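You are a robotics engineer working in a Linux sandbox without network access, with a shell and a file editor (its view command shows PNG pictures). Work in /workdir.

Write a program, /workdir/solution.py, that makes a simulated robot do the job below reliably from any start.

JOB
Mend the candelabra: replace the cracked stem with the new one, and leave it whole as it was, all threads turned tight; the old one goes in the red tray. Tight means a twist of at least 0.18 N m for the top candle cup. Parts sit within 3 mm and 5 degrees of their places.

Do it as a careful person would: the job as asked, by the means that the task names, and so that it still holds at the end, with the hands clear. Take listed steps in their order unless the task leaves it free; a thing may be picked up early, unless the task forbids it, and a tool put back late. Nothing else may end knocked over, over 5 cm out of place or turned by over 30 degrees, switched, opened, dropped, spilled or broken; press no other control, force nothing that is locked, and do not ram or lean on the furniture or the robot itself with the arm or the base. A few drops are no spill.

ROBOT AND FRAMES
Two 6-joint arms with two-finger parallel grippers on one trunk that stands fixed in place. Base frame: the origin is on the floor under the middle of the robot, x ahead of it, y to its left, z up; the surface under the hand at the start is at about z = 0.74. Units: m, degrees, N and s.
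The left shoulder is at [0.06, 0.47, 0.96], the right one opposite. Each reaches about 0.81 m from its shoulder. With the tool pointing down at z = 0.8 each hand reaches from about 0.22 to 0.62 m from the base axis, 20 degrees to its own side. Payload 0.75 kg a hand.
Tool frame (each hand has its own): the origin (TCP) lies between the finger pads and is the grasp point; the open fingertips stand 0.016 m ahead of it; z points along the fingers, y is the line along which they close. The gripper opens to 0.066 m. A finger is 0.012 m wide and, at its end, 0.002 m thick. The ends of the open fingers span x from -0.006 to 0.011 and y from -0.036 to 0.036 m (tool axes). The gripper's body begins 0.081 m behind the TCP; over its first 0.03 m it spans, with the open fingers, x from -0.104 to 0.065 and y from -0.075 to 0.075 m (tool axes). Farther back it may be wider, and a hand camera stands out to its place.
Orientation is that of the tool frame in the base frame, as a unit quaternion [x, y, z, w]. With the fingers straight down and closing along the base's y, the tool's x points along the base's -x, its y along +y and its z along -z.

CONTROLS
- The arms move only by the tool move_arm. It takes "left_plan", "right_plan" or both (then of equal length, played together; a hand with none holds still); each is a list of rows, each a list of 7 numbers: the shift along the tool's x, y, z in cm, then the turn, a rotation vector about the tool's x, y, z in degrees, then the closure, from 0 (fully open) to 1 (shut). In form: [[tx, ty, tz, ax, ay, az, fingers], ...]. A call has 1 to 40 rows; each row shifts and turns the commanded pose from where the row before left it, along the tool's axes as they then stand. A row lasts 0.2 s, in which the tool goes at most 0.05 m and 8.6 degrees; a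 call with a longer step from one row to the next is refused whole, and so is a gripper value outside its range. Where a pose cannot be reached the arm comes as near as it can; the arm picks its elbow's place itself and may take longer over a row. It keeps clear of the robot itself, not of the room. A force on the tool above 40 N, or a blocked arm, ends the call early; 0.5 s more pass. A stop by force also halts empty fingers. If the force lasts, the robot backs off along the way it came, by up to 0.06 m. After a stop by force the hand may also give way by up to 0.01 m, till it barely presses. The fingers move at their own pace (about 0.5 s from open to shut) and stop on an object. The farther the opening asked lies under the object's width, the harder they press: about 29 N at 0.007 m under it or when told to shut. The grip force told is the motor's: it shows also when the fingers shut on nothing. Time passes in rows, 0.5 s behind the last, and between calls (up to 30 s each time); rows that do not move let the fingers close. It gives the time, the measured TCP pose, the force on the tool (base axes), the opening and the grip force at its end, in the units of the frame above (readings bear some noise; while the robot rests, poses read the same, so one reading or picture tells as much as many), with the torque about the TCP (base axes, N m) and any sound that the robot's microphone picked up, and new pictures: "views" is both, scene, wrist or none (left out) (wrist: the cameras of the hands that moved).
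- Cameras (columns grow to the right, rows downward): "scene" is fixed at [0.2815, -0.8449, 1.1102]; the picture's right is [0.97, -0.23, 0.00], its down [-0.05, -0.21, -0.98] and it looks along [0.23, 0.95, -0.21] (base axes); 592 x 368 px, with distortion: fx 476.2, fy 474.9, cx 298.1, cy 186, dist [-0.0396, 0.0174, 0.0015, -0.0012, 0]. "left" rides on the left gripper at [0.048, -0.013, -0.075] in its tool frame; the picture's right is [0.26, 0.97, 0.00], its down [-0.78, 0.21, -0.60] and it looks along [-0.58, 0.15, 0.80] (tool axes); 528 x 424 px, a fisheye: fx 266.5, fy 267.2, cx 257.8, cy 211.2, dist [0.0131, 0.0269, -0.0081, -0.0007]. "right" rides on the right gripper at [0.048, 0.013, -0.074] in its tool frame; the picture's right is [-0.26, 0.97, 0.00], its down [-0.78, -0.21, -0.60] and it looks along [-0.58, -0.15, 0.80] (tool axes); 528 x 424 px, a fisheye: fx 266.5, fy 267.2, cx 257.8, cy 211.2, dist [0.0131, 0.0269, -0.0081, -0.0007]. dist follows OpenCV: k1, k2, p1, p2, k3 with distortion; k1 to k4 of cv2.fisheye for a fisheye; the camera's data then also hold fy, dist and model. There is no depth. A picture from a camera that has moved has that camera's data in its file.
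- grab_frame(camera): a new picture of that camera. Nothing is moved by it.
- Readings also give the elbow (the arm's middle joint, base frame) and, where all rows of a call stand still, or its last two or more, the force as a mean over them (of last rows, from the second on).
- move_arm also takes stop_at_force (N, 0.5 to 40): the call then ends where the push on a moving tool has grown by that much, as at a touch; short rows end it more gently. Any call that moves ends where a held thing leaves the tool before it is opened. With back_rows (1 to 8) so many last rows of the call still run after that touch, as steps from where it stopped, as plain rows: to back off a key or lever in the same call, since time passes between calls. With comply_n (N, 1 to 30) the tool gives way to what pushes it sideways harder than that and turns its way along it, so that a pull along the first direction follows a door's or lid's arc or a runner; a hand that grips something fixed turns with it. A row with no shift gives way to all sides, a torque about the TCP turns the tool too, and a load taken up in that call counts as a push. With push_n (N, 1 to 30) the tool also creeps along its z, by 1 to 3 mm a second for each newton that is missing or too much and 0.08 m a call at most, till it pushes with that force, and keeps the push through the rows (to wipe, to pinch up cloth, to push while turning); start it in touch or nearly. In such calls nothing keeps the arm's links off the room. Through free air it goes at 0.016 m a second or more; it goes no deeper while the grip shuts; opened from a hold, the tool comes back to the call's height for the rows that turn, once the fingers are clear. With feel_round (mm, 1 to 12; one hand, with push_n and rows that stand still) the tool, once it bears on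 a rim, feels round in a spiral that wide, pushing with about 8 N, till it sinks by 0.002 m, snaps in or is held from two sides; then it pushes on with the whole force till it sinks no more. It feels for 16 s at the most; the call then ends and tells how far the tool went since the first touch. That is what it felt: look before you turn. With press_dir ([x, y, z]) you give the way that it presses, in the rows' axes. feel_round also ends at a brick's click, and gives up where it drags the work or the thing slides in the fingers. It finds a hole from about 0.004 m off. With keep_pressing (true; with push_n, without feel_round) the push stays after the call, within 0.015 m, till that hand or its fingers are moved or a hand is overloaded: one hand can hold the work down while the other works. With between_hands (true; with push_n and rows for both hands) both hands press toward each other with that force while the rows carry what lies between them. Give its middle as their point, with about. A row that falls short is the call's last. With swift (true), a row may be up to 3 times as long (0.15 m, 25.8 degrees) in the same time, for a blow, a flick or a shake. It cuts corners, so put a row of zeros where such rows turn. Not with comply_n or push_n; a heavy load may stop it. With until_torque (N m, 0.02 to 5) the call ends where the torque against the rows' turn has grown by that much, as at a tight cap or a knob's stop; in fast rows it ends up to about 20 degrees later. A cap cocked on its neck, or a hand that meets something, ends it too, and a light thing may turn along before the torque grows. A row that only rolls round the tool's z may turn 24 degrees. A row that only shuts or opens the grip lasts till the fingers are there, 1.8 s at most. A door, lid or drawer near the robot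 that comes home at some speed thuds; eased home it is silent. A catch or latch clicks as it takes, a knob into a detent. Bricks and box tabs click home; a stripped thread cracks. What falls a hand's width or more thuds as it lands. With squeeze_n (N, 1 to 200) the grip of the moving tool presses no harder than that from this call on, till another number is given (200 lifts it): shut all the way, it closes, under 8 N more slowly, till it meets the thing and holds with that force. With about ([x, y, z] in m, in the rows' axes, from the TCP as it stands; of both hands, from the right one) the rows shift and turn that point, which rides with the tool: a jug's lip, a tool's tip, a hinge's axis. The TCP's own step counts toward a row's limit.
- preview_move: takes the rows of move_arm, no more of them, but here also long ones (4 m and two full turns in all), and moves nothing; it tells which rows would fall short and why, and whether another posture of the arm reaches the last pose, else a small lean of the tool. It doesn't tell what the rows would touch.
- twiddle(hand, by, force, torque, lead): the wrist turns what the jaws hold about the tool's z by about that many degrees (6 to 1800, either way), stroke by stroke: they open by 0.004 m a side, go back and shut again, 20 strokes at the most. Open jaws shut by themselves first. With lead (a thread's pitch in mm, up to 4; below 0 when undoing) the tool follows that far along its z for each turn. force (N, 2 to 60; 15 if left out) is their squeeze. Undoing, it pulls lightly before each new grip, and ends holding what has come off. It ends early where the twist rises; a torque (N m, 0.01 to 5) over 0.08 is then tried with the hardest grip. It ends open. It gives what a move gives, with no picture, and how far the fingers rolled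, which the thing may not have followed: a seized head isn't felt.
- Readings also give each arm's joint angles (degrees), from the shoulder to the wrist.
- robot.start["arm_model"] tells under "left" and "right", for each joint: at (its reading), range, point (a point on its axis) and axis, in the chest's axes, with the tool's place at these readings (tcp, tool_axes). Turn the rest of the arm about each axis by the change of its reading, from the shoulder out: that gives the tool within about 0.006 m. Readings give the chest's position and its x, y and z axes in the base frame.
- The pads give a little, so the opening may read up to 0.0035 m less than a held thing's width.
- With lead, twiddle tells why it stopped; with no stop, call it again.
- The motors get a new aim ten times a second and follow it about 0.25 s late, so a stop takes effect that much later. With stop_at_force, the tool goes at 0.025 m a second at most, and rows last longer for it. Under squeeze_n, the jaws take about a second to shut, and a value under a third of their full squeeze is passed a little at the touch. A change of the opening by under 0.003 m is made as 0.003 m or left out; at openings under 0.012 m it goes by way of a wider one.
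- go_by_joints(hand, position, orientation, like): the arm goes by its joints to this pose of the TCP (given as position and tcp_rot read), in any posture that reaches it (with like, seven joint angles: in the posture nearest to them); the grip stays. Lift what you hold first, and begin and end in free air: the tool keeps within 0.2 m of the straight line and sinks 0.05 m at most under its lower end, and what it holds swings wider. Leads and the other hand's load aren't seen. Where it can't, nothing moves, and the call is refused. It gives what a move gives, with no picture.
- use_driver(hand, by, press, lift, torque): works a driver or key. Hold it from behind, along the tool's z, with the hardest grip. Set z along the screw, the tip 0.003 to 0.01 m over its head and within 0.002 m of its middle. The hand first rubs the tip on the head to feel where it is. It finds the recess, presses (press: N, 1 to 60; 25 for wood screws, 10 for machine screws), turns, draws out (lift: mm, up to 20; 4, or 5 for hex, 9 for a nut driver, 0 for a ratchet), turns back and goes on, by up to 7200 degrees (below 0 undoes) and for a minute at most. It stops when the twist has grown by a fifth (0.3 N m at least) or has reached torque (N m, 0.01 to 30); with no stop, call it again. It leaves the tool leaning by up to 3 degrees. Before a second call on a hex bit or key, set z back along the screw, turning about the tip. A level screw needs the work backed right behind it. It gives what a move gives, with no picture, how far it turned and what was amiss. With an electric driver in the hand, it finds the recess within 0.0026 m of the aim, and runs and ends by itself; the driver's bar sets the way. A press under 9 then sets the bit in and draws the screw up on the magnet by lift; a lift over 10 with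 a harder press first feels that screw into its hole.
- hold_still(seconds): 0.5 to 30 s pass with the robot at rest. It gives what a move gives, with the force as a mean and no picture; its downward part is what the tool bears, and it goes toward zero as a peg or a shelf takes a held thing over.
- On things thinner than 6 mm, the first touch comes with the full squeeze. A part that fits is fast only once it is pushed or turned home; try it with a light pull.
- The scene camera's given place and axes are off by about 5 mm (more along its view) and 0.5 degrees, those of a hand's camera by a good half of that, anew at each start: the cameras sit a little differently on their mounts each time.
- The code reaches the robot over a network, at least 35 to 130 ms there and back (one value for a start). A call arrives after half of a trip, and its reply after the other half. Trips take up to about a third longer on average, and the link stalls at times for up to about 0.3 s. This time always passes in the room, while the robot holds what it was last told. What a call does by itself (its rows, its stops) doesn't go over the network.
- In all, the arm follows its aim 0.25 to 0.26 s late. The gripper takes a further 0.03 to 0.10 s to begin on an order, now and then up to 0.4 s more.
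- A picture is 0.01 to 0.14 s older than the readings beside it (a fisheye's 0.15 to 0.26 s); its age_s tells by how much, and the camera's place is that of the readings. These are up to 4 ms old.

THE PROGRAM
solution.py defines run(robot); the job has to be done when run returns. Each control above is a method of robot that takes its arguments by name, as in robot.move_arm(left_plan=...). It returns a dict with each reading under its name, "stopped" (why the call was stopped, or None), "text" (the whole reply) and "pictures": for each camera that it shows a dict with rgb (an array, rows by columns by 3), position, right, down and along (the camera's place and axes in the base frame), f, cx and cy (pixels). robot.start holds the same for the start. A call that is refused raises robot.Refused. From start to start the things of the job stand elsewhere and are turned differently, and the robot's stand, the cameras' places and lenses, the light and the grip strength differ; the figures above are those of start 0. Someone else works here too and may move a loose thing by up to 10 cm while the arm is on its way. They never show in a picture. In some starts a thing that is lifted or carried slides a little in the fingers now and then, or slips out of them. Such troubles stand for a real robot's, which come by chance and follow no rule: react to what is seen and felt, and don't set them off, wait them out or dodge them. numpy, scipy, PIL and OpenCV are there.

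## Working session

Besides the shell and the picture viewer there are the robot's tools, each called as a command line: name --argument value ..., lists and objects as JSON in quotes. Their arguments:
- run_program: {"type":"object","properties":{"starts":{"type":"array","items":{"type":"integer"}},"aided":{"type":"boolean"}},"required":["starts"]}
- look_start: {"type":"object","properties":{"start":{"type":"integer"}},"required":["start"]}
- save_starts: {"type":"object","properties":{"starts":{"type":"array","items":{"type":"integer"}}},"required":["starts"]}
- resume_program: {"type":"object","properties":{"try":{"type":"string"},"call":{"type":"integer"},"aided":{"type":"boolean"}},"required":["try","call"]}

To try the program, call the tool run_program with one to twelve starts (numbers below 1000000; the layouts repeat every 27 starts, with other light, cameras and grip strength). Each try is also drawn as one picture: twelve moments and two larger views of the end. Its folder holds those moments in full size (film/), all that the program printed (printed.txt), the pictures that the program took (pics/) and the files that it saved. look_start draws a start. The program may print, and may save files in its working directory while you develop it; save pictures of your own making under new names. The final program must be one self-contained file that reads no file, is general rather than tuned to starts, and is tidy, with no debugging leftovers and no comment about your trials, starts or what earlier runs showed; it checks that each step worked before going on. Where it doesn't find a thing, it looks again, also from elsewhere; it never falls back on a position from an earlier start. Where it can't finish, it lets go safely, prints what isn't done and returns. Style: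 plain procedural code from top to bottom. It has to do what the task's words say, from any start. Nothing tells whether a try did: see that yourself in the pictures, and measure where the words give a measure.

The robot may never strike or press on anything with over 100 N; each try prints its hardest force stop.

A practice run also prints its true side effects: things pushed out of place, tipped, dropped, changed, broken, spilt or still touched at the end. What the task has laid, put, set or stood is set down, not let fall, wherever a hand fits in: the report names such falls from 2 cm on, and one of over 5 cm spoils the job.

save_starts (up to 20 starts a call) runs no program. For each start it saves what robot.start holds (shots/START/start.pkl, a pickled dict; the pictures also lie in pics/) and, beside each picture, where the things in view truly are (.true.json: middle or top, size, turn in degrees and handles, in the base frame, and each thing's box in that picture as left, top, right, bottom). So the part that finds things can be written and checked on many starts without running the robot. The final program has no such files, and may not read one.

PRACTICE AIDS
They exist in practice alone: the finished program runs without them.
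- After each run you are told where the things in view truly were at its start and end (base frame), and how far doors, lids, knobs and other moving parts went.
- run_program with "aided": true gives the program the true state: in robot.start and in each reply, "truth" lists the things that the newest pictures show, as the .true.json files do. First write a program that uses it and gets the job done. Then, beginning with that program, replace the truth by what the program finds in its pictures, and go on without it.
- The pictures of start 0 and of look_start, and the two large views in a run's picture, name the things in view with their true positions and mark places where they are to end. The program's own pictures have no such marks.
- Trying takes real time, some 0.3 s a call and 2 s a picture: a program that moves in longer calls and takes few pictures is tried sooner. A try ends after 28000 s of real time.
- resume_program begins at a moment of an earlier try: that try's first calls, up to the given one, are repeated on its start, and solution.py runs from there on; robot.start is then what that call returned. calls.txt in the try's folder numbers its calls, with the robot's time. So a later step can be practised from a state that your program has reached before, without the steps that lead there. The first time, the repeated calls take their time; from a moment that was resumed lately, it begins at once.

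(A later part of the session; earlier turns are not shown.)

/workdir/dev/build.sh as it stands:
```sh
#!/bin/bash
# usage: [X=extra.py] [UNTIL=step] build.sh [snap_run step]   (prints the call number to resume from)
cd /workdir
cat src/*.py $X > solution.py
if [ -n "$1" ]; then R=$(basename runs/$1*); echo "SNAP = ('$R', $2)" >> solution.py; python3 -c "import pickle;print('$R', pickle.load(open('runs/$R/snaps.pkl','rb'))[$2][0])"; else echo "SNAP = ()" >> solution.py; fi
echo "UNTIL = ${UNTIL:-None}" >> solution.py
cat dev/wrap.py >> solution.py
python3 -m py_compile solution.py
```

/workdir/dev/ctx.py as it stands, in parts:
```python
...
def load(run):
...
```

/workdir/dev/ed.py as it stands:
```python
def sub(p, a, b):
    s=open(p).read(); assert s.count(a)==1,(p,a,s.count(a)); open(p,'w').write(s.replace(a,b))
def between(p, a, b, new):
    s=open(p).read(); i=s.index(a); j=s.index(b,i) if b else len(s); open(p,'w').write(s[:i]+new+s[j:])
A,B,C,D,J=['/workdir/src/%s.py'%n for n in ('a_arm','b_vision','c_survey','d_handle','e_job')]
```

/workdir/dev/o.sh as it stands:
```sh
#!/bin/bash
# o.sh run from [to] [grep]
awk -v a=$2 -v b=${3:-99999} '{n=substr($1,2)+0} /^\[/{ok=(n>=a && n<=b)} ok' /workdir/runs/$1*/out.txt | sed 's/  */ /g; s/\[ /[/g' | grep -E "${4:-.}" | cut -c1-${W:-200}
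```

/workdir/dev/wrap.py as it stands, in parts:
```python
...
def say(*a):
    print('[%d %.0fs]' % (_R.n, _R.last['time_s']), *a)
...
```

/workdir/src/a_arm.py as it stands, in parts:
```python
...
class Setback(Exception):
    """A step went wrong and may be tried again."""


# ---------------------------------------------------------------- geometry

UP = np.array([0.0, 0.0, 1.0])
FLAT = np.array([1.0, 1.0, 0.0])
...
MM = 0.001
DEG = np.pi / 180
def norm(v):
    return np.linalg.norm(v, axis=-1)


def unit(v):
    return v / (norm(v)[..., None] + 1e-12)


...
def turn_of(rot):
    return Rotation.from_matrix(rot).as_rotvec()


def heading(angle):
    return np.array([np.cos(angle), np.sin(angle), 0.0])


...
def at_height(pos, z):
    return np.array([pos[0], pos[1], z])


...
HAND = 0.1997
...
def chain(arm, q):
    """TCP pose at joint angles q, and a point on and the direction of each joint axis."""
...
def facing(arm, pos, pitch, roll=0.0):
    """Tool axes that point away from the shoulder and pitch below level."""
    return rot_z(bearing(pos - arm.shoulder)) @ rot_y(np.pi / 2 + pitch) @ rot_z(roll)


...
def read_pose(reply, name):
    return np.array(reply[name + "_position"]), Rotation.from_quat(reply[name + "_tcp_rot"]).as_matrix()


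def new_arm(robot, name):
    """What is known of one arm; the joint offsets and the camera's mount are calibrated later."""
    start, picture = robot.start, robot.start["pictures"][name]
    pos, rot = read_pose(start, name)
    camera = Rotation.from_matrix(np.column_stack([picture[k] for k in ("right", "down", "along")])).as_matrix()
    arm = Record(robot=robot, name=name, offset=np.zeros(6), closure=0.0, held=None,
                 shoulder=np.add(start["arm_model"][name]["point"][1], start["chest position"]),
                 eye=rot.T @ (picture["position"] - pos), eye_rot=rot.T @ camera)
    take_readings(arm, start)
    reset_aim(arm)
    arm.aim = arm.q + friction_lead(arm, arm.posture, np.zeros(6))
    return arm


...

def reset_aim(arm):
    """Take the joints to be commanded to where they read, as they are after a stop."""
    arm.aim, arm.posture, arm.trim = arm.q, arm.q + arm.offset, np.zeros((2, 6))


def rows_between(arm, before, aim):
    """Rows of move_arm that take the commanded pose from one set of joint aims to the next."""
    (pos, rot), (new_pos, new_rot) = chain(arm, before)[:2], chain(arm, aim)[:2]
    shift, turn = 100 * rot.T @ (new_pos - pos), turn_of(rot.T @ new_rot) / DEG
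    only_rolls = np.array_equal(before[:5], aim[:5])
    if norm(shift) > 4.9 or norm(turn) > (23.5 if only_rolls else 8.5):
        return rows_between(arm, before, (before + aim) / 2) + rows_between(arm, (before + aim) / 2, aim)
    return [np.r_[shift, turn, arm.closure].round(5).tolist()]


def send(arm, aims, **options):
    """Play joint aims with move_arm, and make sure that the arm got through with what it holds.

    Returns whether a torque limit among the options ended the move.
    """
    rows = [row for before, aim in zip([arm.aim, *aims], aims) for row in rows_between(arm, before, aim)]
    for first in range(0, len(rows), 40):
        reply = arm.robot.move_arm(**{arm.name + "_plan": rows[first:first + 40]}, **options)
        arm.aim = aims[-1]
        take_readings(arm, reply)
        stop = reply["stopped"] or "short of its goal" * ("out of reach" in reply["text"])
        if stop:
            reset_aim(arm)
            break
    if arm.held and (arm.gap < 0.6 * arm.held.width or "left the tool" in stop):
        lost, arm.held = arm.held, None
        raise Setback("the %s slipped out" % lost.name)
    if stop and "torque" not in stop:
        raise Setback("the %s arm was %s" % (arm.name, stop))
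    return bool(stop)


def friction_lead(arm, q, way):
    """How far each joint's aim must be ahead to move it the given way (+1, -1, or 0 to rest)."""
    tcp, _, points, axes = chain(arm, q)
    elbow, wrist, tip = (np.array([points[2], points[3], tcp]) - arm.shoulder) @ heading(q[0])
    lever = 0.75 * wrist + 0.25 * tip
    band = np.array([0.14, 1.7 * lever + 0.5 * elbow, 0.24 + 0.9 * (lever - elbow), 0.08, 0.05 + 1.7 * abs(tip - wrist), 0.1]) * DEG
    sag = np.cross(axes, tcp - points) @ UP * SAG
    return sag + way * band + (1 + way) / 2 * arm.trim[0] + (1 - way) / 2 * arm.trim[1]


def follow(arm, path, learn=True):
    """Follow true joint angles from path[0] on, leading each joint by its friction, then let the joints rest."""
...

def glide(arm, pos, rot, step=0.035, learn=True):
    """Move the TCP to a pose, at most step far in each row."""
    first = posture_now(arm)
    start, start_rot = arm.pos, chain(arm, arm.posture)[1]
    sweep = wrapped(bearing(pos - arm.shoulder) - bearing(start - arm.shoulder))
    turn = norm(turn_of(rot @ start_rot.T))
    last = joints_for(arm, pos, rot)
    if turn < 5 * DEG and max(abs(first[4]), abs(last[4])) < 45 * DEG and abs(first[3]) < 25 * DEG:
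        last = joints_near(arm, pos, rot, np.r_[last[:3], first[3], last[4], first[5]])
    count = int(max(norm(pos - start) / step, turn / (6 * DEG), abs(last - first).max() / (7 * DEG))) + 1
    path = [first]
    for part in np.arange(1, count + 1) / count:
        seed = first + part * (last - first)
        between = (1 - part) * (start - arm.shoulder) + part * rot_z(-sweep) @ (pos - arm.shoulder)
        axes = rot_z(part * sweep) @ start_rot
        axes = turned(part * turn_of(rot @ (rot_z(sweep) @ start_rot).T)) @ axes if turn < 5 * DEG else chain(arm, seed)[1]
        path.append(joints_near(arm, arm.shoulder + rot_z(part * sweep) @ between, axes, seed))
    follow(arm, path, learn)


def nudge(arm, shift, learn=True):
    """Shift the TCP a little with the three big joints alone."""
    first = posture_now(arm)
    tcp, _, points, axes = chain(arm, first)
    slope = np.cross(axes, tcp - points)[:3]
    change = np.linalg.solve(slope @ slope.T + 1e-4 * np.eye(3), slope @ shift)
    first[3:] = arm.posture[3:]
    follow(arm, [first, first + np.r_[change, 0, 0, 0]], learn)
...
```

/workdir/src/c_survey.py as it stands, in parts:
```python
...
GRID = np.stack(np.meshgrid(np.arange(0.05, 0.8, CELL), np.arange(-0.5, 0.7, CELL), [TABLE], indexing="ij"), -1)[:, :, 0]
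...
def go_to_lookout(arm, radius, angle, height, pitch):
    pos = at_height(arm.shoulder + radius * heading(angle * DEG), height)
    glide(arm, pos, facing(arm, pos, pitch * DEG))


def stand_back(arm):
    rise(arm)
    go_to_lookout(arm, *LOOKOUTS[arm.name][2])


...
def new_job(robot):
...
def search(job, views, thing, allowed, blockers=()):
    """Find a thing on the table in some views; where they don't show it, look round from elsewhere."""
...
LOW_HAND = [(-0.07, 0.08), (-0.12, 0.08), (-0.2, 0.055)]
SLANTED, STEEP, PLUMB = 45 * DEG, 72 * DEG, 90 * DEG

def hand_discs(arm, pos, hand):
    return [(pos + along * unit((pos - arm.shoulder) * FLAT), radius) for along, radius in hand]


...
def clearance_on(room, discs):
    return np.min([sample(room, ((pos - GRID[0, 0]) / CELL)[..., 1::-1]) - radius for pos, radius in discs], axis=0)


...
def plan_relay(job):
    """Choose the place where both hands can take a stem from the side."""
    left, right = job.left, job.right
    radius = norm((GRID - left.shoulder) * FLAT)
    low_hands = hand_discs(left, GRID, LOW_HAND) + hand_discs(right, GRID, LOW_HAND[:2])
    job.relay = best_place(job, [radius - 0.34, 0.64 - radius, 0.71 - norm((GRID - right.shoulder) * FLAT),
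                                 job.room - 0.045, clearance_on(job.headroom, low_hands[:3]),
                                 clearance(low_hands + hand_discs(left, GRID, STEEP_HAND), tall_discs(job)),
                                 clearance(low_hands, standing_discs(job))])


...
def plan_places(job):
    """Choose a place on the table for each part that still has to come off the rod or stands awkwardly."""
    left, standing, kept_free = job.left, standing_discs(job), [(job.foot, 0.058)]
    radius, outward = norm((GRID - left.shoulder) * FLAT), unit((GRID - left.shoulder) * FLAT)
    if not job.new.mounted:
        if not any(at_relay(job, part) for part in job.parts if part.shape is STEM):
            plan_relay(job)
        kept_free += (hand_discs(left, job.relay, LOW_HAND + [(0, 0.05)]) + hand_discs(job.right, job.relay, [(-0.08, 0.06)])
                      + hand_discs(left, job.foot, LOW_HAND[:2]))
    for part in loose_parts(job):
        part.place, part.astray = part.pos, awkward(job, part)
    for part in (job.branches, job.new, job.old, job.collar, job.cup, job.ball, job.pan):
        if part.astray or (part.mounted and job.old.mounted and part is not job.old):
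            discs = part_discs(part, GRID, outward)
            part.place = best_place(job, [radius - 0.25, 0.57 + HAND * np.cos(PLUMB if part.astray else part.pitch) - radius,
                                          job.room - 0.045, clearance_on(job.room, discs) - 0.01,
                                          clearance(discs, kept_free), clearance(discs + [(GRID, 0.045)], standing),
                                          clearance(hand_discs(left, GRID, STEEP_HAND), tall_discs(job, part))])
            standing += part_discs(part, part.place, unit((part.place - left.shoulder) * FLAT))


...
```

```bash
cd /workdir; dev/o.sh 024 0 999 'OFFSET|STEP|HOLD|!!|Setb|COMES|WRENCH|MISSING'; dev/o.sh 024 255 290 'mv|fit|gap'
```

```text
[0 0s] STEP 0 call 0 prepare ['new stem']
[25 44s] STEP 1 call 25 loosen ['candle cup']
[54 80s] WRENCH [0.06 0.11 0.08 0.06 0.07 0.07 0.08 0.07 0.06 0.06 0.05 0.04 0.03 0.03 0.02]
[86 143s] STEP 2 call 86 put_aside ['candle cup']
[102 167s] COMES True
[108 178s] HOLD [-0.2 -0. 25.7] pitch 92.5 side -1.1
[112 185s] STEP 3 call 112 put_aside ['drip pan']
[127 209s] HOLD [4.7 -0.3 19.7] pitch 71.2 side 0.6
[131 216s] STEP 4 call 131 put_aside ['ball']
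[149 244s] HOLD [9.2 -0.1 22.1] pitch 71.9 side 0.4
[153 250s] STEP 5 call 153 put_aside ['arm piece']
[179 306s] HOLD [5.3 -0.1 20.7] pitch 74.0 side 0.0
[183 315s] STEP 6 call 183 put_aside ['collar']
[201 343s] HOLD [3.9 0. 19.5] pitch 71.9 side -0.1
[205 353s] STEP 7 call 205 discard ['cracked stem']
[221 385s] HOLD [30.5 -0. 18.8] pitch 24.5 side 0.3
[243 427s] HOLD [25.9 -0.3 27.4] pitch 46.1 side 0.7
[250 439s] STEP 8 call 250 mount ['new stem']
[267 465s] HOLD [13.6 -0.3 35.5] pitch 72.6 side 0.5
[274 480s] !! None ["left hand out of reach, approached as far as the arm can: row 10 (row 10: the arm would meet the robot's body; short by 0.005 m and 0.0 degrees)"]
Setback: the left arm was short of its goal.
[314 540s] HOLD [3.4 -0.1 21.7] pitch 88.6 side -0.3
[321 557s] !! None ["left hand out of reach, approached as far as the arm can: row 12 (row 12: the arm would meet the robot's body; short by 0.007 m and 1.0 degrees)"]
Setback: the left arm was short of its goal.
[349 598s] !! None ["left hand out of reach, approached as far as the arm can: row 13 (row 13: the arm can't take that pose from this posture; short by 0.004 m and 1.0 degrees)"]
Setback: the left arm was short of its goal.
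[377 640s] !! None ["left hand out of reach, approached as far as the arm can: row 10 (row 10: the arm would meet the robot's body; short by 0.006 m and 0.0 degrees)"]
Setback: the left arm was short of its goal.
[406 684s] !! None ["left hand out of reach, approached as far as the arm can: row 10 (row 10: the arm would meet the robot's body; short by 0.01 m and 0.0 degrees)"]
Setback: the left arm was short of its goal.
[255 446s] fit#141 l blue1 [530.1 382. 738.4] tilt [-0.2 -0.6] yaw -1 sc 0.67 sup 0.54 n 130
[256 448s] mv l 3 [520.7 382.4 812.4] err [0.3 -1.4 1.1] q [-1. 30. -0.] F [-0.8 0.2 0.5] gap 65.8
[257 450s] mv l 5 [530.2 380.7 778.1] err [-0.9 -1.1 0. ] q [-1. 26. -0.] F [-0.5 0.2 -0.8] gap 65.8
[258 450s] fit#142 l blue1 [525.5 380.8 740.5] tilt [-0.8 0.8] yaw -2 sc 0.76 sup 0.82 n 229
[259 452s] mv l 1 [524. 380.9 775.6] err [-2.5 0.2 -3.5] q [-1. 26. -1.] F [0.1 0. -0.8] gap 65.8
[260 453s] mv l 1 [528.6 380.7 779.2] err [1.5 0.3 -0.2] q [-0. 27. -1.] F [1.1 -0.1 -0.7] gap 65.8
[261 454s] mv l 1 [528.1 379.6 779. ] err [0. -0. -0.7] q [-0. 27. -1.] F [1.2 0.5 0.4] gap 65.8
[262 456s] gap l 0 -> 51.1 [528. 379.9 779.1]
[263 458s] mv l 5 [527.1 379.4 807.8] err [-0.7 -0.6 -0.8] q [-1. 31. 0.] F [2.8 -0.5 -2. ] gap 51.1
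[264 460s] mv l 6 [523.5 380.8 1000.1] err [-3.5 1.4 0.1] q [-1. 62. -0.] F [-1.6 0.5 -1.4] gap 51.1
[265 462s] mv l 9 [324.1 159. 995.6] err [2.4 1. -4.4] q [-1. 59. 0.] F [0.7 -0.6 -2.7] gap 51.1
[266 465s] mv l 8 [321.5 159.5 848.1] err [-0.2 1.5 -0.4] q [-1. 31. 0.] F [-0.6 0.8 -2.2] gap 51.1
[267 465s] fit#143 l blue1 [319.7 161.2 810.1] tilt [0.5 0.2] yaw -39 sc 0.75 sup 0.93 n 209
[268 467s] mv l 5 [321.6 158.5 786.8] err [-0.1 0.1 -1.1] q [-0. 20. -1.] F [-1. -0.1 -1.9] gap 51.1
[269 469s] mv l 4 [323.7 157. 779.5] err [2. -1.4 3.6] q [-1. 19. -0.] F [-3.2 1.4 1.1] gap 51.1
[270 470s] gap l 67.0 -> 66.0 [323.8 156.6 779.6]
[271 472s] mv l 4 [317. 168.5 822.2] err [2. 1.3 -0.3] q [-1. 25. 0.] F [0.9 -1. -0.4] gap 66.0
[272 474s] mv l 6 [319.1 169.1 1001.6] err [2.1 0.6 1.6] q [-1. 59. 0.] F [-0.4 -0.9 0.6] gap 66.0
[273 478s] mv l 10 [287.6 203.3 1002.4] err [2.5 0.7 2.4] q [0. -10. -1.] F [0.3 -0.2 -0.7] gap 66.0
[275 481s] gap r 66.0 -> 65.5 [413.2 -282.8 1063.2]
[276 482s] mv r 1 [412.2 -283.3 1061.8] err [-1.1 -1. 1.8] q [-2. 64. 1.] F [-1.3 -0.7 -1.6] gap 65.5
[277 483s] gap l 66.0 -> 66.0 [288.1 198.9 812.6]
[278 486s] mv l 9 [288.6 199.8 1001.5] err [0.5 0.9 1.5] q [0. -13. -1.] F [-0.1 1.5 -1.2] gap 66.0
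[279 490s] mv l 10 [418.3 438.9 1042.9] err [-0.5 0.4 2.9] q [-2. 44. 1.] F [-1.1 0.2 -0.8] gap 66.0
[280 492s] mv l 8 [260.5 289.8 1080.6] err [-0.2 0.5 0.6] q [-1. 83. -0.] F [0.5 -0.4 -0.1] gap 66.0
[281 492s] fit#144 l red1 [558.2 2.6 742. ] tilt [0. 0.] yaw 25 sc 0.85 sup 0.97 n 72
[281 492s] fit#145 l brass1 [376.9 477.8 740.1] tilt [0. 0.] yaw 26 sc 0.93 sup 0.96 n 27
[281 492s] fit#146 l brass17 [468.1 190.9 737.5] tilt [-0. 0.] yaw -35 sc 0.80 sup 0.90 n 118
[281 492s] fit#147 l white1 [414.7 114.6 742.6] tilt [-0. 0.] yaw -23 sc 0.72 sup 0.59 n 27
[281 492s] fit#148 l brass3 [560.9 242.1 737.7] tilt [-0. 0.] yaw -60 sc 0.72 sup 0.72 n 31
[282 494s] mv l 5 [227.5 149.9 1062. ] err [-1.6 -2.2 2. ] q [-1. 69. -1.] F [0.5 -2. 0.9] gap 66.0
[284 497s] mv l 8 [435.8 334.6 1058.7] err [-0.2 1.5 -1.3] q [-1. 78. 0.] F [-0.4 -0.5 -0.6] gap 66.0
[286 499s] mv l 5 [418.2 437.6 1040.9] err [-0.6 -0.9 0.9] q [-2. 44. 1.] F [-0.2 0.4 -0.2] gap 66.0
[288 502s] mv l 7 [311.3 242.4 1021.4] err [-1.5 -0. 1.4] q [-1. 31. -0.] F [-1.1 1. -0.2] gap 66.0
[290 504s] mv r 8 [237.6 -67.8 1059.2] err [-1.5 0.3 -0.8] q [-2. 78. 2.] F [-0.7 -1. -2.6] gap 65.5
```

```bash
cd /workdir && ls runs/024_start98/film; python3 - <<'E'
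import pickle,numpy as np
for run,calls in (('023_start71',(317,364,397)),('024_start98',(274,321,349,377,406))):
    L=pickle.load(open('runs/%s/log.pkl'%run,'rb'))
    for i in calls: print(i,L[i][2]['left_position'],L[i][2]['left_joint angles'])
E
dev/o.sh 024 296 350 'mv l|PLAN|Setb'
```

```text
00_0s.png
01_32s.png
02_77s.png
03_103s.png
04_131s.png
05_166s.png
06_230s.png
07_289s.png
08_361s.png
09_448s.png
10_617s.png
11_694s.png
317 [0.3192, 0.3834, 0.8481] [19.5, 18.7, 0.0, 173.0, 1.4, -77.1, -0.3]
364 [0.3112, 0.3868, 0.8529] [19.8, 17.1, 0.0, 174.8, 2.0, -77.4, -0.5]
397 [0.3173, 0.3828, 0.8472] [19.5, 18.7, 0.0, 173.2, 1.1, -76.9, -0.3]
274 [0.2892, 0.2003, 0.8117] [50.0, 29.3, 0.0, 155.8, 0.6, -71.0, 0.2]
321 [0.2895, 0.1946, 0.8108] [49.9, 30.5, 0.0, 155.0, -0.6, -72.1, 1.4]
349 [0.2899, 0.2137, 1.0101] [48.3, -29.0, 0.0, 146.9, -7.2, 2.6, 8.2]
377 [0.2923, 0.2016, 0.8083] [49.2, 29.5, 0.0, 155.4, 0.1, -69.8, 0.1]
406 [0.29, 0.1989, 0.8093] [50.1, 29.4, 0.0, 155.3, 0.7, -69.9, 0.8]
[296 512s] mv l 6 [312.8 372.6 1042.2] err [0.5 -0.9 2.2] q [-6. 13. 5.] F [1.2 -0.8 -0.7] gap 66.0
[298 514s] mv l 7 [312.3 375. 1039.9] err [-0. 1.4 -0.1] q [-1. 58. -0.] F [-0.6 0.4 -1.7] gap 66.0
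[299 514s] PLAN foot [375.6 349.4] relay [320. 160.] [('new ', 0, [325, 160]), ('coll', 0, [376, 479]), ('arm ', 0, [466, 193]), ('ball', 1, [605, 430]), ('drip', 0, [390, 27]), ('cand', 0, [557, 244]
[300 517s] mv l 5 [262. 290.8 1080.7] err [1.3 1.6 0.7] q [-0. 84. -1.] F [0.7 -0.6 1.5] gap 66.0
[302 520s] mv l 8 [410.7 116.5 996.7] err [-0.9 0.4 -3.3] q [-0. 92. 35.] F [-2.9 3.2 -2.5] gap 66.0
[303 523s] mv l 9 [408.1 114. 818.6] err [-3.5 -2.1 -3.4] q [-0. 64. 35.] F [-0.1 1.2 -0.4] gap 66.0
[305 525s] mv l 2 [409.2 115.9 797.6] err [-3. -0.3 -3.2] q [-1. 60. 36.] F [-1.5 1.9 -0.8] gap 66.0
[306 526s] mv l 4 [414.4 112.6 768.5] err [2.2 -3.5 2.7] q [-1. 56. 36.] F [2.4 -2.2 0.6] gap 66.0
[308 528s] mv l 1 [411.6 116.7 764.6] err [-0. -0.8 0.2] q [-1. 56. 36.] F [-1.5 1.1 -0.3] gap 66.0
[310 531s] mv l 5 [411.1 118. 788. ] err [-0.6 1.4 -4.1] q [-1. 59. 36.] F [-0.3 -1. -1.5] gap 38.2
[311 534s] mv l 7 [409.6 120.7 997.6] err [-1.5 2.7 -2.4] q [-1. 91. 36.] F [-3.2 2.3 -2.6] gap 38.2
[312 537s] mv l 13 [607.4 432.9 998.5] err [-1.5 3.2 -1.5] q [-1. 94. 0.] F [-2.8 0.7 -1.7] gap 38.2
[313 540s] mv l 9 [607.8 428.2 830.5] err [-1.1 -1.6 -1.7] q [-1. 75. -0.] F [-2.5 0.6 0. ] gap 38.0
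[315 542s] mv l 4 [607.6 427.7 768.4] err [-0.3 -2.2 -3.4] q [-1. 64. -0.] F [-1.8 0.2 0.1] gap 38.0
[316 544s] mv l 3 [612.9 426.7 763.6] err [5.1 -3.2 3.8] q [-1. 62. -0.] F [5.5 -0.6 6.6] gap 38.0
[318 547s] mv l 4 [611.8 426.6 802.4] err [0.6 -0.4 -6.3] q [-1. 69. -0.] F [7.2 -0.7 -1.7] gap 55.9
[318 547s] PLAN foot [375.6 349.4] relay [320. 160.] [('new ', 0, [325, 160]), ('coll', 0, [376, 479]), ('arm ', 0, [466, 193]), ('ball', 0, [610, 426]), ('drip', 0, [390, 27]), ('cand', 0, [557, 244]
[319 549s] mv l 6 [610. 429. 994.2] err [-1.8 2.4 -5.8] q [-1. 93. -0.] F [0.5 -0.4 -1. ] gap 66.0
[320 554s] mv l 16 [286.7 203.7 1002.1] err [-1.3 -0.7 2.1] q [-2. -10. 1.] F [0.9 -0.6 -1.3] gap 66.0
Setback: the left arm was short of its goal.
[325 563s] mv l 9 [287.1 191.8 1005.9] err [-1. -2. 5.9] q [0. -14. -2.] F [-1. -1.5 -0.2] gap 66.0
[326 567s] mv l 10 [417.9 439.6 1044. ] err [-0.8 1.1 4. ] q [-1. 44. 0.] F [-1. -0.2 -1. ] gap 66.0
[327 570s] mv l 8 [261.1 289.7 1081.6] err [0.4 0.4 1.6] q [0. 84. -1.] F [0.9 -0.8 1.1] gap 66.0
[329 572s] mv l 5 [231.9 151.3 1063.1] err [2.8 -0.8 3.1] q [0. 70. -1.] F [1.6 -2.3 1.7] gap 66.0
[331 575s] mv l 8 [434.2 334.4 1060.5] err [-1.8 1.3 0.5] q [-1. 78. -0.] F [-0.8 0.2 -1.5] gap 66.0
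[333 577s] mv l 5 [419.8 439.3 1042.9] err [1.1 0.7 2.9] q [-1. 44. -0.] F [2.8 -0.9 0.6] gap 66.0
[335 579s] mv l 7 [313.4 245. 1022.5] err [0.6 2.6 2.5] q [0. 31. -1.] F [0.2 -0.6 0.5] gap 66.0
[343 589s] mv l 6 [311.2 371.9 1042.6] err [-0.7 -0.7 2.6] q [3. 13. -4.] F [1.8 -0.2 0.8] gap 66.0
[345 591s] mv l 7 [308.8 372. 1039.1] err [-3.1 -0.6 -0.9] q [-1. 58. -1.] F [-1.3 0.2 -1.5] gap 66.0
[346 591s] PLAN foot [375.7 348. ] relay [320. 160.] [('new ', 0, [324, 160]), ('coll', 0, [376, 479]), ('arm ', 0, [466, 193]), ('ball', 0, [610, 426]), ('drip', 0, [390, 27]), ('cand', 0, [557, 244]
[347 595s] mv l 5 [260.4 289.7 1079.8] err [-0.4 0.5 -0.2] q [-1. 84. -0.] F [-0.4 0.3 -0.4] gap 66.0
Setback: the left arm was short of its goal.
```

View /workdir/runs/024_start98/film.png

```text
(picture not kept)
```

```bash
cd /workdir && cat > dev/x2.py <<'E'

def run(robot):
    import re
    job = new_job(robot)
    for arm, cases in ((job.left, [(25, b) for b in (0, -20, -35, -50, -60, -70)] + [(35, b) for b in (-20, -50, -65)] + [(72, -20), (72, -55), (90, -20), (90, -55)]), (job.right, [(45, 50), (45, 70), (30, 70)])):
        for pitch, b in cases:
            res = []
            for x in ((0.22, 0.25, 0.28, 0.31, 0.34, 0.37) if pitch < 40 else (0.21, 0.24, 0.27, 0.30)):
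                pos = at_height(arm.shoulder + (x - 0.06) / np.cos(b * DEG) * heading(b * DEG), 0.94)
                if norm(pos - arm.shoulder) > 0.72 or norm(pos - arm.shoulder) - HAND * np.cos(pitch * DEG) < 0.09: continue
                rot = facing(arm, pos, pitch * DEG); p0, r0 = read_pose(robot.start, arm.name)
                rows = [[*(100 * r0.T @ (pos - p0)), *(turn_of(r0.T @ rot) / DEG), 0]] + [[*(-0.5 * rot[2]), 0, 0, 0, 0]] * 39
                t = robot.preview_move(**{arm.name + '_plan': np.array(rows).tolist()})['text']
                m = re.search(r'row (\d+): ([^;]*)', t)
                res.append('%.2f:%s' % (x, '%d%s' % (945 - 5 * int(m[1]), '' if 'body' in m[2] else m[2][:20]) if m else 'ok'))
                open('prev.txt', 'a').write(t[:400] + '\n')
            say(arm.name, pitch, b, ' '.join(res))
E
X=dev/x2.py dev/build.sh
```

```text
(no output)
```

run_program --starts '[98]' --aided true

```text
start 98: the program ran to its end; ended at 3 s after 61 calls; force stops 0; side effects: none; picture: runs/025_start98/film.png
truly, at the start (base frame, m): candelabra foot middle [0.375, 0.349, 0.833], turned 20.0 degrees; new stem middle [0.526, 0.379, 0.773], turned -99.0 degrees; brass collar middle [0.375, 0.349, 0.84], turned 20.0 degrees; brass arm piece middle [0.375, 0.349, 0.87], turned 20.0 degrees; white china ball middle [0.375, 0.349, 0.887], turned 20.0 degrees; brass drip pan middle [0.375, 0.349, 0.909], turned 20.0 degrees; top candle cup middle [0.375, 0.349, 0.933], turned 20.0 degrees; cracked stem middle [0.375, 0.349, 0.8], turned 20.0 degrees; scrap tray top [0.556, 0.003, 0.744], turned -65.0 degrees; brush middle [0.42, -0.285, 0.784], turned -88.0 degrees; cedar block middle [0.345, -0.285, 0.779],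 turned -73.0 degrees; folded grey shorts middle [0.386, -0.282, 0.763], turned -89.0 degrees; folded black shorts middle [0.373, -0.292, 0.747], turned -91.0 degrees; cedar ring middle [0.385, 0.655, 0.79], turned -81.0 degrees; folded orange t-shirt middle [0.386, 0.66, 0.771], turned -89.0 degrees; green t-shirt middle [0.62, -0.251, 0.776], its own corners (two of the hem, then the upper outer ends) [[0.541, -0.255, 0.745], [0.613, -0.247, 0.745], [0.669, -0.349, 0.745], [0.565, -0.174, 0.745]], the middle of its top edge [0.704, -0.274, 0.749], 21% lying open
truly, at the end (base frame, m): candelabra foot middle [0.375, 0.349, 0.833], turned 20.0 degrees; new stem middle [0.526, 0.379, 0.773], turned -99.0 degrees; brass collar middle [0.375, 0.349, 0.84], turned 20.0 degrees; brass arm piece middle [0.375, 0.349, 0.87], turned 20.0 degrees; white china ball middle [0.375, 0.349, 0.887], turned 20.0 degrees; brass drip pan middle [0.375, 0.349, 0.909], turned 20.0 degrees; top candle cup middle [0.375, 0.349, 0.933], turned 20.0 degrees; cracked stem middle [0.375, 0.349, 0.8], turned 20.0 degrees; scrap tray top [0.556, 0.003, 0.744], turned -65.0 degrees; brush middle [0.42, -0.285, 0.784], turned -88.0 degrees; cedar block middle [0.345, -0.285, 0.779], turned -73.0 degrees; folded grey shorts middle [0.386, -0.282, 0.763], turned -89.0 degrees; folded black shorts middle [0.373, -0.292, 0.747], turned -91.0 degrees; cedar ring middle [0.385, 0.655, 0.79], turned -81.0 degrees; folded orange t-shirt middle [0.386, 0.66, 0.771], turned -89.0 degrees; green t-shirt middle [0.62, -0.251, 0.776], its own corners (two of the hem, then the upper outer ends) [[0.541, -0.255, 0.745], [0.613, -0.247, 0.745], [0.669, -0.349, 0.745], [0.565, -0.174, 0.745]], the middle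 of its top edge [0.704, -0.274, 0.749], 21% lying open
 real 32 s cpu 1
```

```bash
cd /workdir && dev/o.sh 025 0 999 '\] (left|right) '; head -5 runs/025*/prev.txt
```

```text
[2 0s] left 25 0 0.34:940the arm can't take t 0.37:750
[4 0s] left 25 -20 0.34:940the arm can't take t 0.37:940the arm can't take t
[7 0s] left 25 -35 0.31:940the arm can't take t 0.34:940the arm can't take t 0.37:940the arm can't take t
[12 0s] left 25 -50 0.25:940the arm can't take t 0.28:940the arm can't take t 0.31:940the arm can't take t 0.34:ok 0.37:ok
[18 0s] left 25 -60 0.22:940the arm can't take t 0.25:940the arm can't take t 0.28:805 0.31:ok 0.34:940the arm can't take t 0.37:940the arm can't take t
[21 0s] left 25 -70 0.22:850 0.25:940the arm can't take t 0.28:940the arm can't take t
[24 0s] left 35 -20 0.31:800 0.34:ok 0.37:ok
[29 0s] left 35 -50 0.25:835 0.28:795 0.31:ok 0.34:ok 0.37:ok
[34 0s] left 35 -65 0.22:835 0.25:820 0.28:940the arm can't take t 0.31:ok 0.34:ok
[38 0s] left 72 -20 0.21:855 0.24:820 0.27:ok 0.30:ok
[42 0s] left 72 -55 0.21:835 0.24:795 0.27:ok 0.30:ok
[46 0s] left 90 -20 0.21:815 0.24:ok 0.27:ok 0.30:ok
[50 0s] left 90 -55 0.21:835 0.24:755 0.27:ok 0.30:ok
[54 0s] right 45 50 0.21:835 0.24:815 0.27:785 0.30:ok
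[58 0s] right 45 70 0.21:895the arm can't take t 0.24:815 0.27:770 0.30:ok
[61 0s] right 30 70 0.22:840 0.25:940the arm can't take t 0.28:ok
left hand would fall short: row 1, 2, 3, 4, 5, 22, 23, 24, 25, 26, 27, 28, 29, 30, 31, 32, 33, 34, 35, 36, 37, 38, 39, 40 (row 1: the arm can't take that pose from this posture; short by 0.024 m and 9.0 degrees; no clear posture reaches the last pose from here; it does with the tool turned by [0.0, 15.0, 0.0] degrees about the base axes)
left hand would fall short: row 39, 40 (row 39: the arm would meet the robot's body; short by 0.005 m and 0.0 degrees; no clear posture reaches the last pose from here; it does with the tool turned by [-4.0, 11.0, -10.0] degrees about the base axes)
left hand would fall short: row 1, 2, 3, 4, 5, 6, 7, 8, 9, 10, 11, 12, 26, 27, 28, 29, 30, 31, 32, 33, 34, 35, 36, 37, 38, 39, 40 (row 1: the arm can't take that pose from this posture; short by 0.028 m and 11.0 degrees; no clear posture reaches the last pose from here; it does with the tool turned by [0.0, 11.0, -10.0] degrees about the base axes)
left hand would fall short: row 1 (row 1: the arm can't take that pose from this posture; short by 0.03 m and 12.0 degrees; another posture of the arm reaches the last pose)
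left hand would fall short: row 1, 2, 3, 4, 5, 6, 7, 8, 9, 10, 11, 12, 13, 14, 15, 16, 17, 18, 19, 20, 21, 22, 23, 24, 25, 26, 27, 28, 29, 30, 31, 32, 33, 34, 35, 36, 37, 38, 39, 40 (row 1: the arm can't take that pose from this posture; short by 0.038 m and 12.0 degrees; no clear posture reaches the last pose from here; it does with the tool turned by [3.0, 11.0, -10.0] degrees about the base axe
```

```bash
cd /workdir && cat > dev/x2.py <<'E'

def run(robot):
    import re
    job = new_job(robot); arm = job.left
    stand_back(job.right)
    go_to_lookout(arm, 0.45, -55, 1.0, 25); go_to_lookout(arm, 0.45, -55, 0.89, 25)
    p0, r0 = chain(arm, arm.aim)[:2]
    for pitch, b in [(p, b) for p in (25, 32) for b in (0, -20, -35, -50, -60, -68)]:
            res = []
            for x in np.arange(0.23, 0.38, 0.015):
                pos = at_height(arm.shoulder + (x - 0.06) / np.cos(b * DEG) * heading(b * DEG), 0.89)
                if norm(pos - arm.shoulder) > 0.72 or norm((pos - arm.shoulder) * FLAT) - HAND * np.cos(pitch * DEG) < 0.09: continue
                rot = facing(arm, pos, pitch * DEG)
                rows = [[*(100 * r0.T @ (pos - p0)), *(turn_of(r0.T @ rot) / DEG), 0]] + [[*(-0.4 * rot[2]), 0, 0, 0, 0]] * 32
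                t = robot.preview_move(**{arm.name + '_plan': np.array(rows).tolist()})['text']
                m = re.search(r'row (\d+): ([^;]*)', t)
                res.append('%.3f:%s' % (x, '%d%s' % (894 - 4 * int(m[1]), '' if 'body' in m[2] else m[2][:20]) if m else 'ok'))
                if not m: break
            say(arm.name, pitch, b, ' '.join(res))
E
X=dev/x2.py dev/build.sh
```

```text
(no output)
```

run_program --starts '[98]' --aided true

```text
start 98: the program ran to its end; ended at 12 s after 60 calls; force stops 0; side effects: none; picture: runs/026_start98/film.png
truly, at the start (base frame, m): candelabra foot middle [0.375, 0.349, 0.833], turned 20.0 degrees; new stem middle [0.526, 0.379, 0.773], turned -99.0 degrees; brass collar middle [0.375, 0.349, 0.84], turned 20.0 degrees; brass arm piece middle [0.375, 0.349, 0.87], turned 20.0 degrees; white china ball middle [0.375, 0.349, 0.887], turned 20.0 degrees; brass drip pan middle [0.375, 0.349, 0.909], turned 20.0 degrees; top candle cup middle [0.375, 0.349, 0.933], turned 20.0 degrees; cracked stem middle [0.375, 0.349, 0.8], turned 20.0 degrees; scrap tray top [0.556, 0.003, 0.744], turned -65.0 degrees; brush middle [0.42, -0.285, 0.784], turned -88.0 degrees; cedar block middle [0.345, -0.285, 0.779], turned -73.0 degrees; folded grey shorts middle [0.386, -0.282, 0.763], turned -89.0 degrees; folded black shorts middle [0.373, -0.292, 0.747], turned -91.0 degrees; cedar ring middle [0.385, 0.655, 0.79], turned -81.0 degrees; folded orange t-shirt middle [0.386, 0.66, 0.771], turned -89.0 degrees; green t-shirt middle [0.62, -0.251, 0.776], its own corners (two of the hem, then the upper outer ends) [[0.541, -0.255, 0.745], [0.613, -0.247, 0.745], [0.669, -0.349, 0.745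], [0.565, -0.174, 0.745]], the middle of its top edge [0.704, -0.274, 0.749], 21% lying open
truly, at the end (base frame, m): candelabra foot middle [0.375, 0.349, 0.833], turned 20.0 degrees; new stem middle [0.526, 0.379, 0.773], turned -99.0 degrees; brass collar middle [0.375, 0.349, 0.84], turned 20.0 degrees; brass arm piece middle [0.375, 0.349, 0.87], turned 20.0 degrees; white china ball middle [0.375, 0.349, 0.887], turned 20.0 degrees; brass drip pan middle [0.375, 0.349, 0.909], turned 20.0 degrees; top candle cup middle [0.375, 0.349, 0.933], turned 20.0 degrees; cracked stem middle [0.375, 0.349, 0.8], turned 20.0 degrees; scrap tray top [0.556, 0.003, 0.744], turned -65.0 degrees; brush middle [0.42, -0.285, 0.784], turned -88.0 degrees; cedar block middle [0.345, -0.285, 0.779], turned -73.0 degrees; red tray middle [0.556, 0.003, 0.754], turned -65.0 degrees; folded grey shorts middle [0.386, -0.282, 0.763], turned -89.0 degrees; folded black shorts middle [0.373, -0.292, 0.747], turned -91.0 degrees; green t-shirt middle [0.62, -0.251, 0.776], its own corners (two of the hem, then the upper outer ends) [[0.541, -0.255, 0.745], [0.613, -0.247, 0.745], [0.669, -0.349, 0.745], [0.565, -0.174, 0.745]], the middle of its top edge [0.704, -0.274, 0.749], 21% lying open; white tray middle [0.617, -0.26, 0.765], turned -90.0 degrees
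 real 41 s cpu 1
```

```bash
cd /workdir && dev/o.sh 026 0 999 '\] (left|right) '; cat dev/t2.py
```

```text
[6 9s] left 25 0 0.335:842 0.350:830 0.365:806
[10 9s] left 25 -20 0.320:838 0.335:830 0.350:806 0.365:ok
[15 9s] left 25 -35 0.290:838 0.305:822 0.320:782 0.335:762 0.350:ok
[21 9s] left 25 -50 0.245:854 0.260:850 0.275:814 0.290:806 0.305:766 0.320:ok
[27 9s] left 25 -60 0.230:858 0.245:850 0.260:826 0.275:814 0.290:790 0.305:ok
[32 9s] left 25 -68 0.230:854 0.245:838 0.260:818 0.275:810 0.290:ok
[36 9s] left 32 0 0.320:822 0.335:810 0.350:794 0.365:ok
[40 9s] left 32 -20 0.305:822 0.320:810 0.335:794 0.350:ok
[44 9s] left 32 -35 0.275:834 0.290:810 0.305:786 0.320:ok
[50 9s] left 32 -50 0.230:842 0.245:842 0.260:838 0.275:806 0.290:794 0.305:ok
[55 9s] left 32 -60 0.230:842 0.245:838 0.260:818 0.275:806 0.290:ok
[60 9s] left 32 -68 0.230:842 0.245:830 0.260:810 0.275:802 0.290:ok
import pickle, glob, json
for f in ('a_arm','b_vision','c_survey'): exec(open('src/%s.py'%f).read())
ims=[]; M=[]
_bp=best_place
def best_place(job,m):
    M.append(int(min(99,1000*np.min(m,axis=0).max()))); return _bp(job,[x+0.0 for x in m]) if M[-1]>-15 else GRID.reshape(-1,3)[np.min(m,axis=0).argmax()]
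for s in range(27):
    T={}
    for f in glob.glob('shots/%d/pics/*.true.json'%s):
        j=json.load(open(f)); j=j if isinstance(j,list) else j.get('things')
        for t in j: T[t['name']]=t
    job=new_job(Record(start=pickle.load(open('shots/%d/start.pkl'%s,'rb'))))
    P=lambda n,d: at_height(T[n]['centre'] if n in T else d,TABLE)
    job.foot=P('candelabra foot',None); job.new.pos=P('new stem',(.48,.28)); job.branches.rot=rot_z(T['candelabra foot']['yaw']*DEG)
    tray=P('red tray',(.5,-.12)); ring=P('cedar ring',P('tub',(.567,job.new.pos[1]+.2))+(-.232,.025,0)); dx=ring[0]-.335; br=P('brush',(.37,tray[1]-.25))
    X,Y=GRID[...,0],GRID[...,1]
    bare=(X>.205+dx)&(X<.67+dx)&(Y<ring[1]-.095)&(Y>br[1]+.08)&~((X>.47+dx)&(Y>ring[1]-.145))&~((X>.47+dx)&(Y<br[1]+.15))&(norm(GRID-job.foot)>.06)&(norm(GRID-job.new.pos)>.02)&(abs(GRID-tray).max(-1)>.063)
    job.room,job.headroom=[cv2.distanceTransform(m.astype(np.uint8),cv2.DIST_L2,5)*CELL for m in (bare,bare|(X<.21+dx))]
    M.clear(); plan_places(job)
    print(s,M,int(1000*clearance(hand_discs(job.left,job.foot,LOW_HAND),[(job.new.pos,.026)])),end=' | ')
    im=cv2.resize(np.dstack([bare*110]*3).astype(np.uint8),None,fx=2,fy=2)
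    def dr(ds,c):
        for p,r in ds: cv2.circle(im,tuple(int(v) for v in (2*(p-GRID[0,0])/CELL)[1::-1]),int(2*r/CELL),c,1)
    dr(hand_discs(job.left,job.relay,LOW_HAND)+[(job.relay,.026)],(255,100,0)); dr(hand_discs(job.left,job.foot,LOW_HAND),(255,0,255)); dr(part_discs(job.branches,job.foot,job.branches.rot[:,0]),(0,0,255))
    for p in job.parts[2:]: dr(part_discs(p,p.place,unit((p.place-job.left.shoulder)*FLAT)),(0,255,255))
    ims.append(im[::-1,::-1][30:270,70:390])
ims.append(ims[0]*0)
cv2.imwrite('dev/m.png',cv2.resize(np.vstack([np.hstack(ims[i:i+7]) for i in range(0,28,7)]),None,fx=.65,fy=.65,interpolation=cv2.INTER_AREA))
```

```bash
cd /workdir
python3 - <<'E'
exec(open('dev/ed.py').read())
sub(C,'''    radius = norm((GRID - left.shoulder) * FLAT)
    low_hands''','''    radius = norm((GRID - left.shoulder) * FLAT)
    off_deck = hand_discs(left, GRID, [(-0.175, 0)])[0][0][..., 0] - 0.245
    low_hands''')
sub(C,"[radius - 0.34, 0.64 - radius,","[off_deck, 0.64 - radius,")
sub('dev/t2.py',"print(s,M,int(","print(s,(job.foot[:2]*1000).round(),int(1000*(job.foot[0]-.175*unit((job.foot-job.left.shoulder)*FLAT)[0]-.245)),(job.relay[:2]*1000).round(),M,int(")
sub('dev/t2.py',",end=' | ')",",min(int(1000*p.place[0]) for p in job.parts[2:]))")
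E
python3 dev/t2.py
```

```text
0 [399. 207.] 15 [365. -30.] [34, 32, 44, 19, 9, 6] 94 364
1 [434.  86.] 66 [345. -80.] [16, 24, 22, 19, 0, 0] 76 249
2 [449.  38.] 86 [340. -85.] [13, 33, 64, 38, 38, 20] 90 279
3 [462.  57.] 94 [345. -40.] [14, 28, 32, 32, 9, 9] 8 289
4 [440. 162.] 59 [360. -30.] [28, 41, 64, 40, 33, 24] 113 324
5 [529. 154.] 138 [405. 115.] [47, 27, 34, 34, 23, 15] 8 294
6 [449.  90.] 78 [350. -75.] [22, 11, 22, 9, 4, -1] 45 259
7 [475. 167.] 88 [370.  25.] [24, 12, 24, 24, 11, 9] 8 259
8 [408.  72.] 47 [ 325. -105.] [6, 43, 60, 46, 29, 15] 123 319
9 [493. 131.] 110 [375.  45.] [26, 35, 29, 23, 19, 3] 4 269
10 [420.  86.] 55 [335. -90.] [12, 66, 77, 66, 54, 54] 184 334
11 [398.  98.] 35 [ 330. -100.] [9, 22, 39, 16, 12, 9] 56 259
12 [364.  82.] 11 [ 310. -120.] [-3, 54, 62, 54, 37, 37] 168 319
13 [378.  -8.] 36 [370. 170.] [-2, 36, 25, 21, 19, 8] 149 259
14 [336.  81.] -10 [550.  50.] [-6, 24, 43, 16, 13, 9] 117 269
15 [446.  56.] 81 [340. -85.] [16, 28, 58, 39, 39, 24] 80 274
16 [366. 132.] 3 [ 330. -100.] [9, 63, 69, 54, 51, 46] 212 309
17 [375. 349.] -33 [390. 105.] [58, 45, 43, 44, 39, 38] 110 274
18 [458.  89.] 86 [350.   5.] [8, 16, 44, 19, 14, 6] 38 319
19 [482. 105.] 104 [370.  60.] [16, 38, 27, 24, 11, 9] 76 279
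20 [360.  86.] 7 [ 310. -120.] [-3, 37, 44, 19, 11, 11] 110 269
21 [419. 159.] 41 [345. -20.] [12, 11, 26, 24, 19, 4] 5 309
22 [476.  89.] 101 [360.  -5.] [20, 23, 42, 44, 22, 15] 39 339
23 [462. 172.] 76 [365.  30.] [20, 25, 24, 17, 12, 0] 47 249
24 [377. 123.] 13 [320. -75.] [0, 34, 29, 24, 24, 9] 58 294
25 [442. 111.] 69 [350. -55.] [19, 53, 64, 41, 39, 11] 134 309
26 [432.  46.] 71 [335. -95.] [9, 44, 67, 52, 45, 16] 126 309
```

View /workdir/dev/m.png

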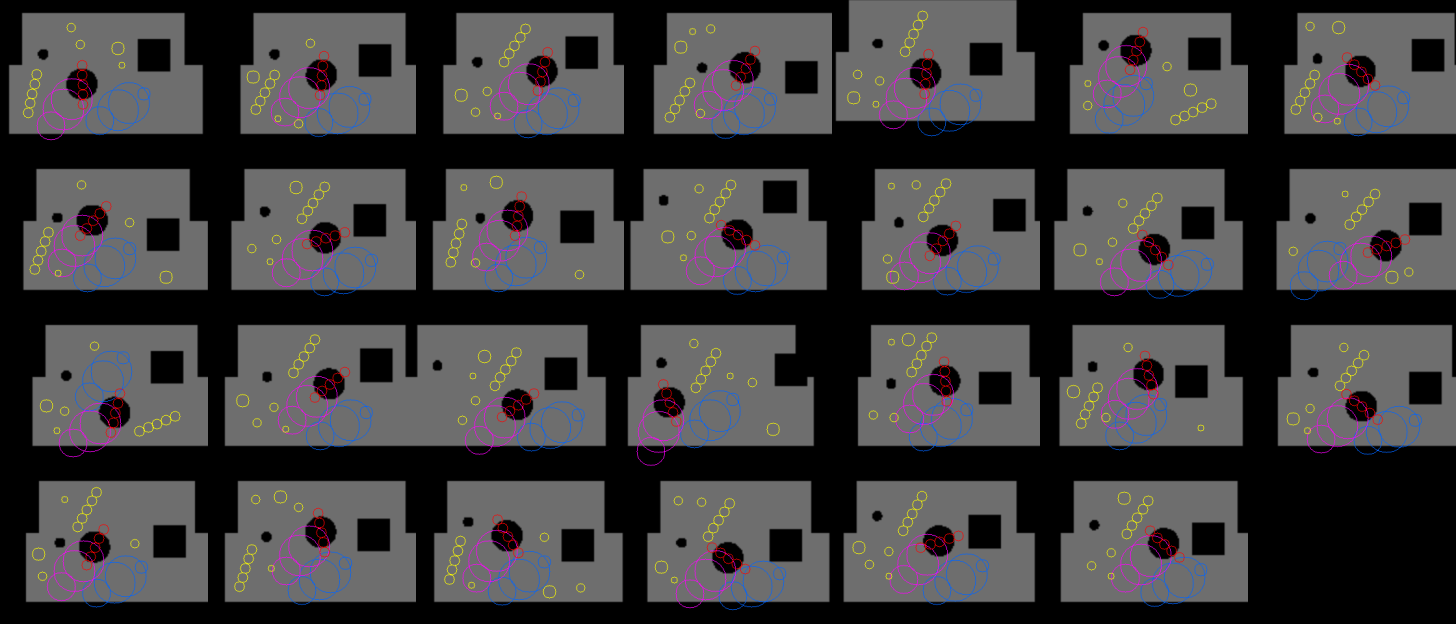

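```bash
cd /workdir && python3 - <<'E'
exec(open('dev/ed.py').read())
sub(C,"[0][0][..., 0] - 0.245","[0][0][..., 0] - DECK_EDGE - 0.05")
sub(C,"[off_deck, 0.64 - radius,","[off_deck, radius - 0.38, 0.64 - radius,")
sub(C,"job.room - 0.045, clearance_on(job.room, discs) - 0.01,","GRID[..., 0] - DECK_EDGE - 0.075, job.room - 0.045, clearance_on(job.room, discs) - 0.01,")
sub(C,"SLANTED, STEEP, PLUMB =","DECK_EDGE = 0.19  # the arms stand on a deck that is higher than the table\nSLANTED, STEEP, PLUMB =")
sub(A,'''    """A step went wrong and may be tried again."""
''','''    """A step went wrong and may be tried again."""


class FellShort(Setback):
    """An arm could not take a pose on its way."""
''')
sub(A,'''    reset_aim(arm)
    arm.aim = arm.q + friction_lead(arm, arm.posture, np.zeros(6))
''','''    reset_aim(arm, stopped=False)
''')
between(A,"def reset_aim","def rows_between",'''def reset_aim(arm, stopped):
    """Work out the joints' aims from their readings: the same after a stop, else higher by the arm's sag."""
    arm.posture, arm.trim = arm.q + arm.offset, np.zeros((2, 6))
    arm.aim = arm.q if stopped else arm.q + friction_lead(arm, arm.posture, np.zeros(6))


''')
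between(A,"        stop = reply[\"stopped\"] or","def friction_lead",'''        stop, short = reply["stopped"] or "", "out of reach" in reply["text"]
        if stop or short:
            reset_aim(arm, stop)
            break
    if arm.held and (arm.gap < 0.6 * arm.held.width or "left the tool" in stop):
        lost, arm.held = arm.held, None
        raise Setback("the %s slipped out" % lost.name)
    if short:
        raise FellShort("the %s arm fell short" % arm.name)
    if stop and "torque" not in stop:
        raise Setback("the %s arm was %s" % (arm.name, stop))
    return bool(stop)


''')
sub(A,"def glide(arm, pos, rot, step=0.035, learn=True):","def glide(arm, pos, rot, step=0.035, learn=True, tries=3):")
sub(A,'''    follow(arm, path, learn)


def nudge''','''    try:
        follow(arm, path, learn)
    except FellShort:
        if tries > 1:
            glide(arm, pos, rot, step, learn, tries - 1)
        elif norm(pos - arm.pos) > 25 * MM:
            raise


def nudge''')
E
python3 dev/t2.py | cut -d']' -f2- | tr '\n' '|'; dev/build.sh
```

```text
 15 [360. -25.] [36, 32, 44, 19, 9, 6] 94 364| 66 [340. -80.] [20, 24, 22, 14, 0, 0] 76 279| 86 [335. -85.] [17, 33, 57, 38, 38, 15] 90 289| 94 [345. -40.] [17, 28, 32, 32, 9, 9] 8 289| 59 [360. -25.] [29, 41, 64, 40, 33, 24] 113 324| 138 [405. 115.] [49, 27, 34, 34, 23, 15] 8 294| 78 [350. -70.] [25, 11, 14, 18, 4, -1] 45 284| 88 [370.  30.] [25, 12, 24, 17, 11, 6] 8 284| 47 [ 320. -105.] [7, 43, 60, 46, 29, 15] 123 319| 110 [370.  55.] [28, 35, 26, 23, 16, 3] 4 284| 55 [335. -90.] [14, 66, 77, 66, 54, 54] 184 334| 35 [ 325. -100.] [11, 22, 39, 16, 12, 9] 56 329| 11 [ 310. -120.] [-1, 54, 62, 54, 37, 37] 168 319| 36 [365. 170.] [0, 36, 26, 21, 14, 10] 149 279| -10 [550.  50.] [-6, 24, 43, 16, 13, 9] 117 289|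 81 [340. -85.] [17, 28, 50, 39, 26, 19] 80 299| 3 [ 325. -100.] [11, 63, 69, 54, 51, 46] 212 309| -33 [385. 110.] [59, 46, 46, 38, 37, 34] 110 294| 86 [345.  10.] [12, 16, 39, 19, 14, 6] 38 319| 104 [365.  60.] [20, 38, 27, 19, 12, 9] 76 284| 7 [ 310. -120.] [-1, 37, 44, 18, 11, 11] 110 299| 41 [340. -25.] [13, 11, 27, 24, 19, 4] 5 309| 101 [355.  -5.] [22, 23, 38, 39, 22, 14] 39 339| 76 [360.  30.] [21, 25, 24, 14, 8, -4] 47 274| 13 [315. -85.] [1, 34, 29, 24, 24, 9] 58 294| 69 [345. -65.] [22, 53, 64, 41, 39, 11] 134 309| 71 [330. -95.] [13, 44, 65, 52, 45, 16] 126 309|
```

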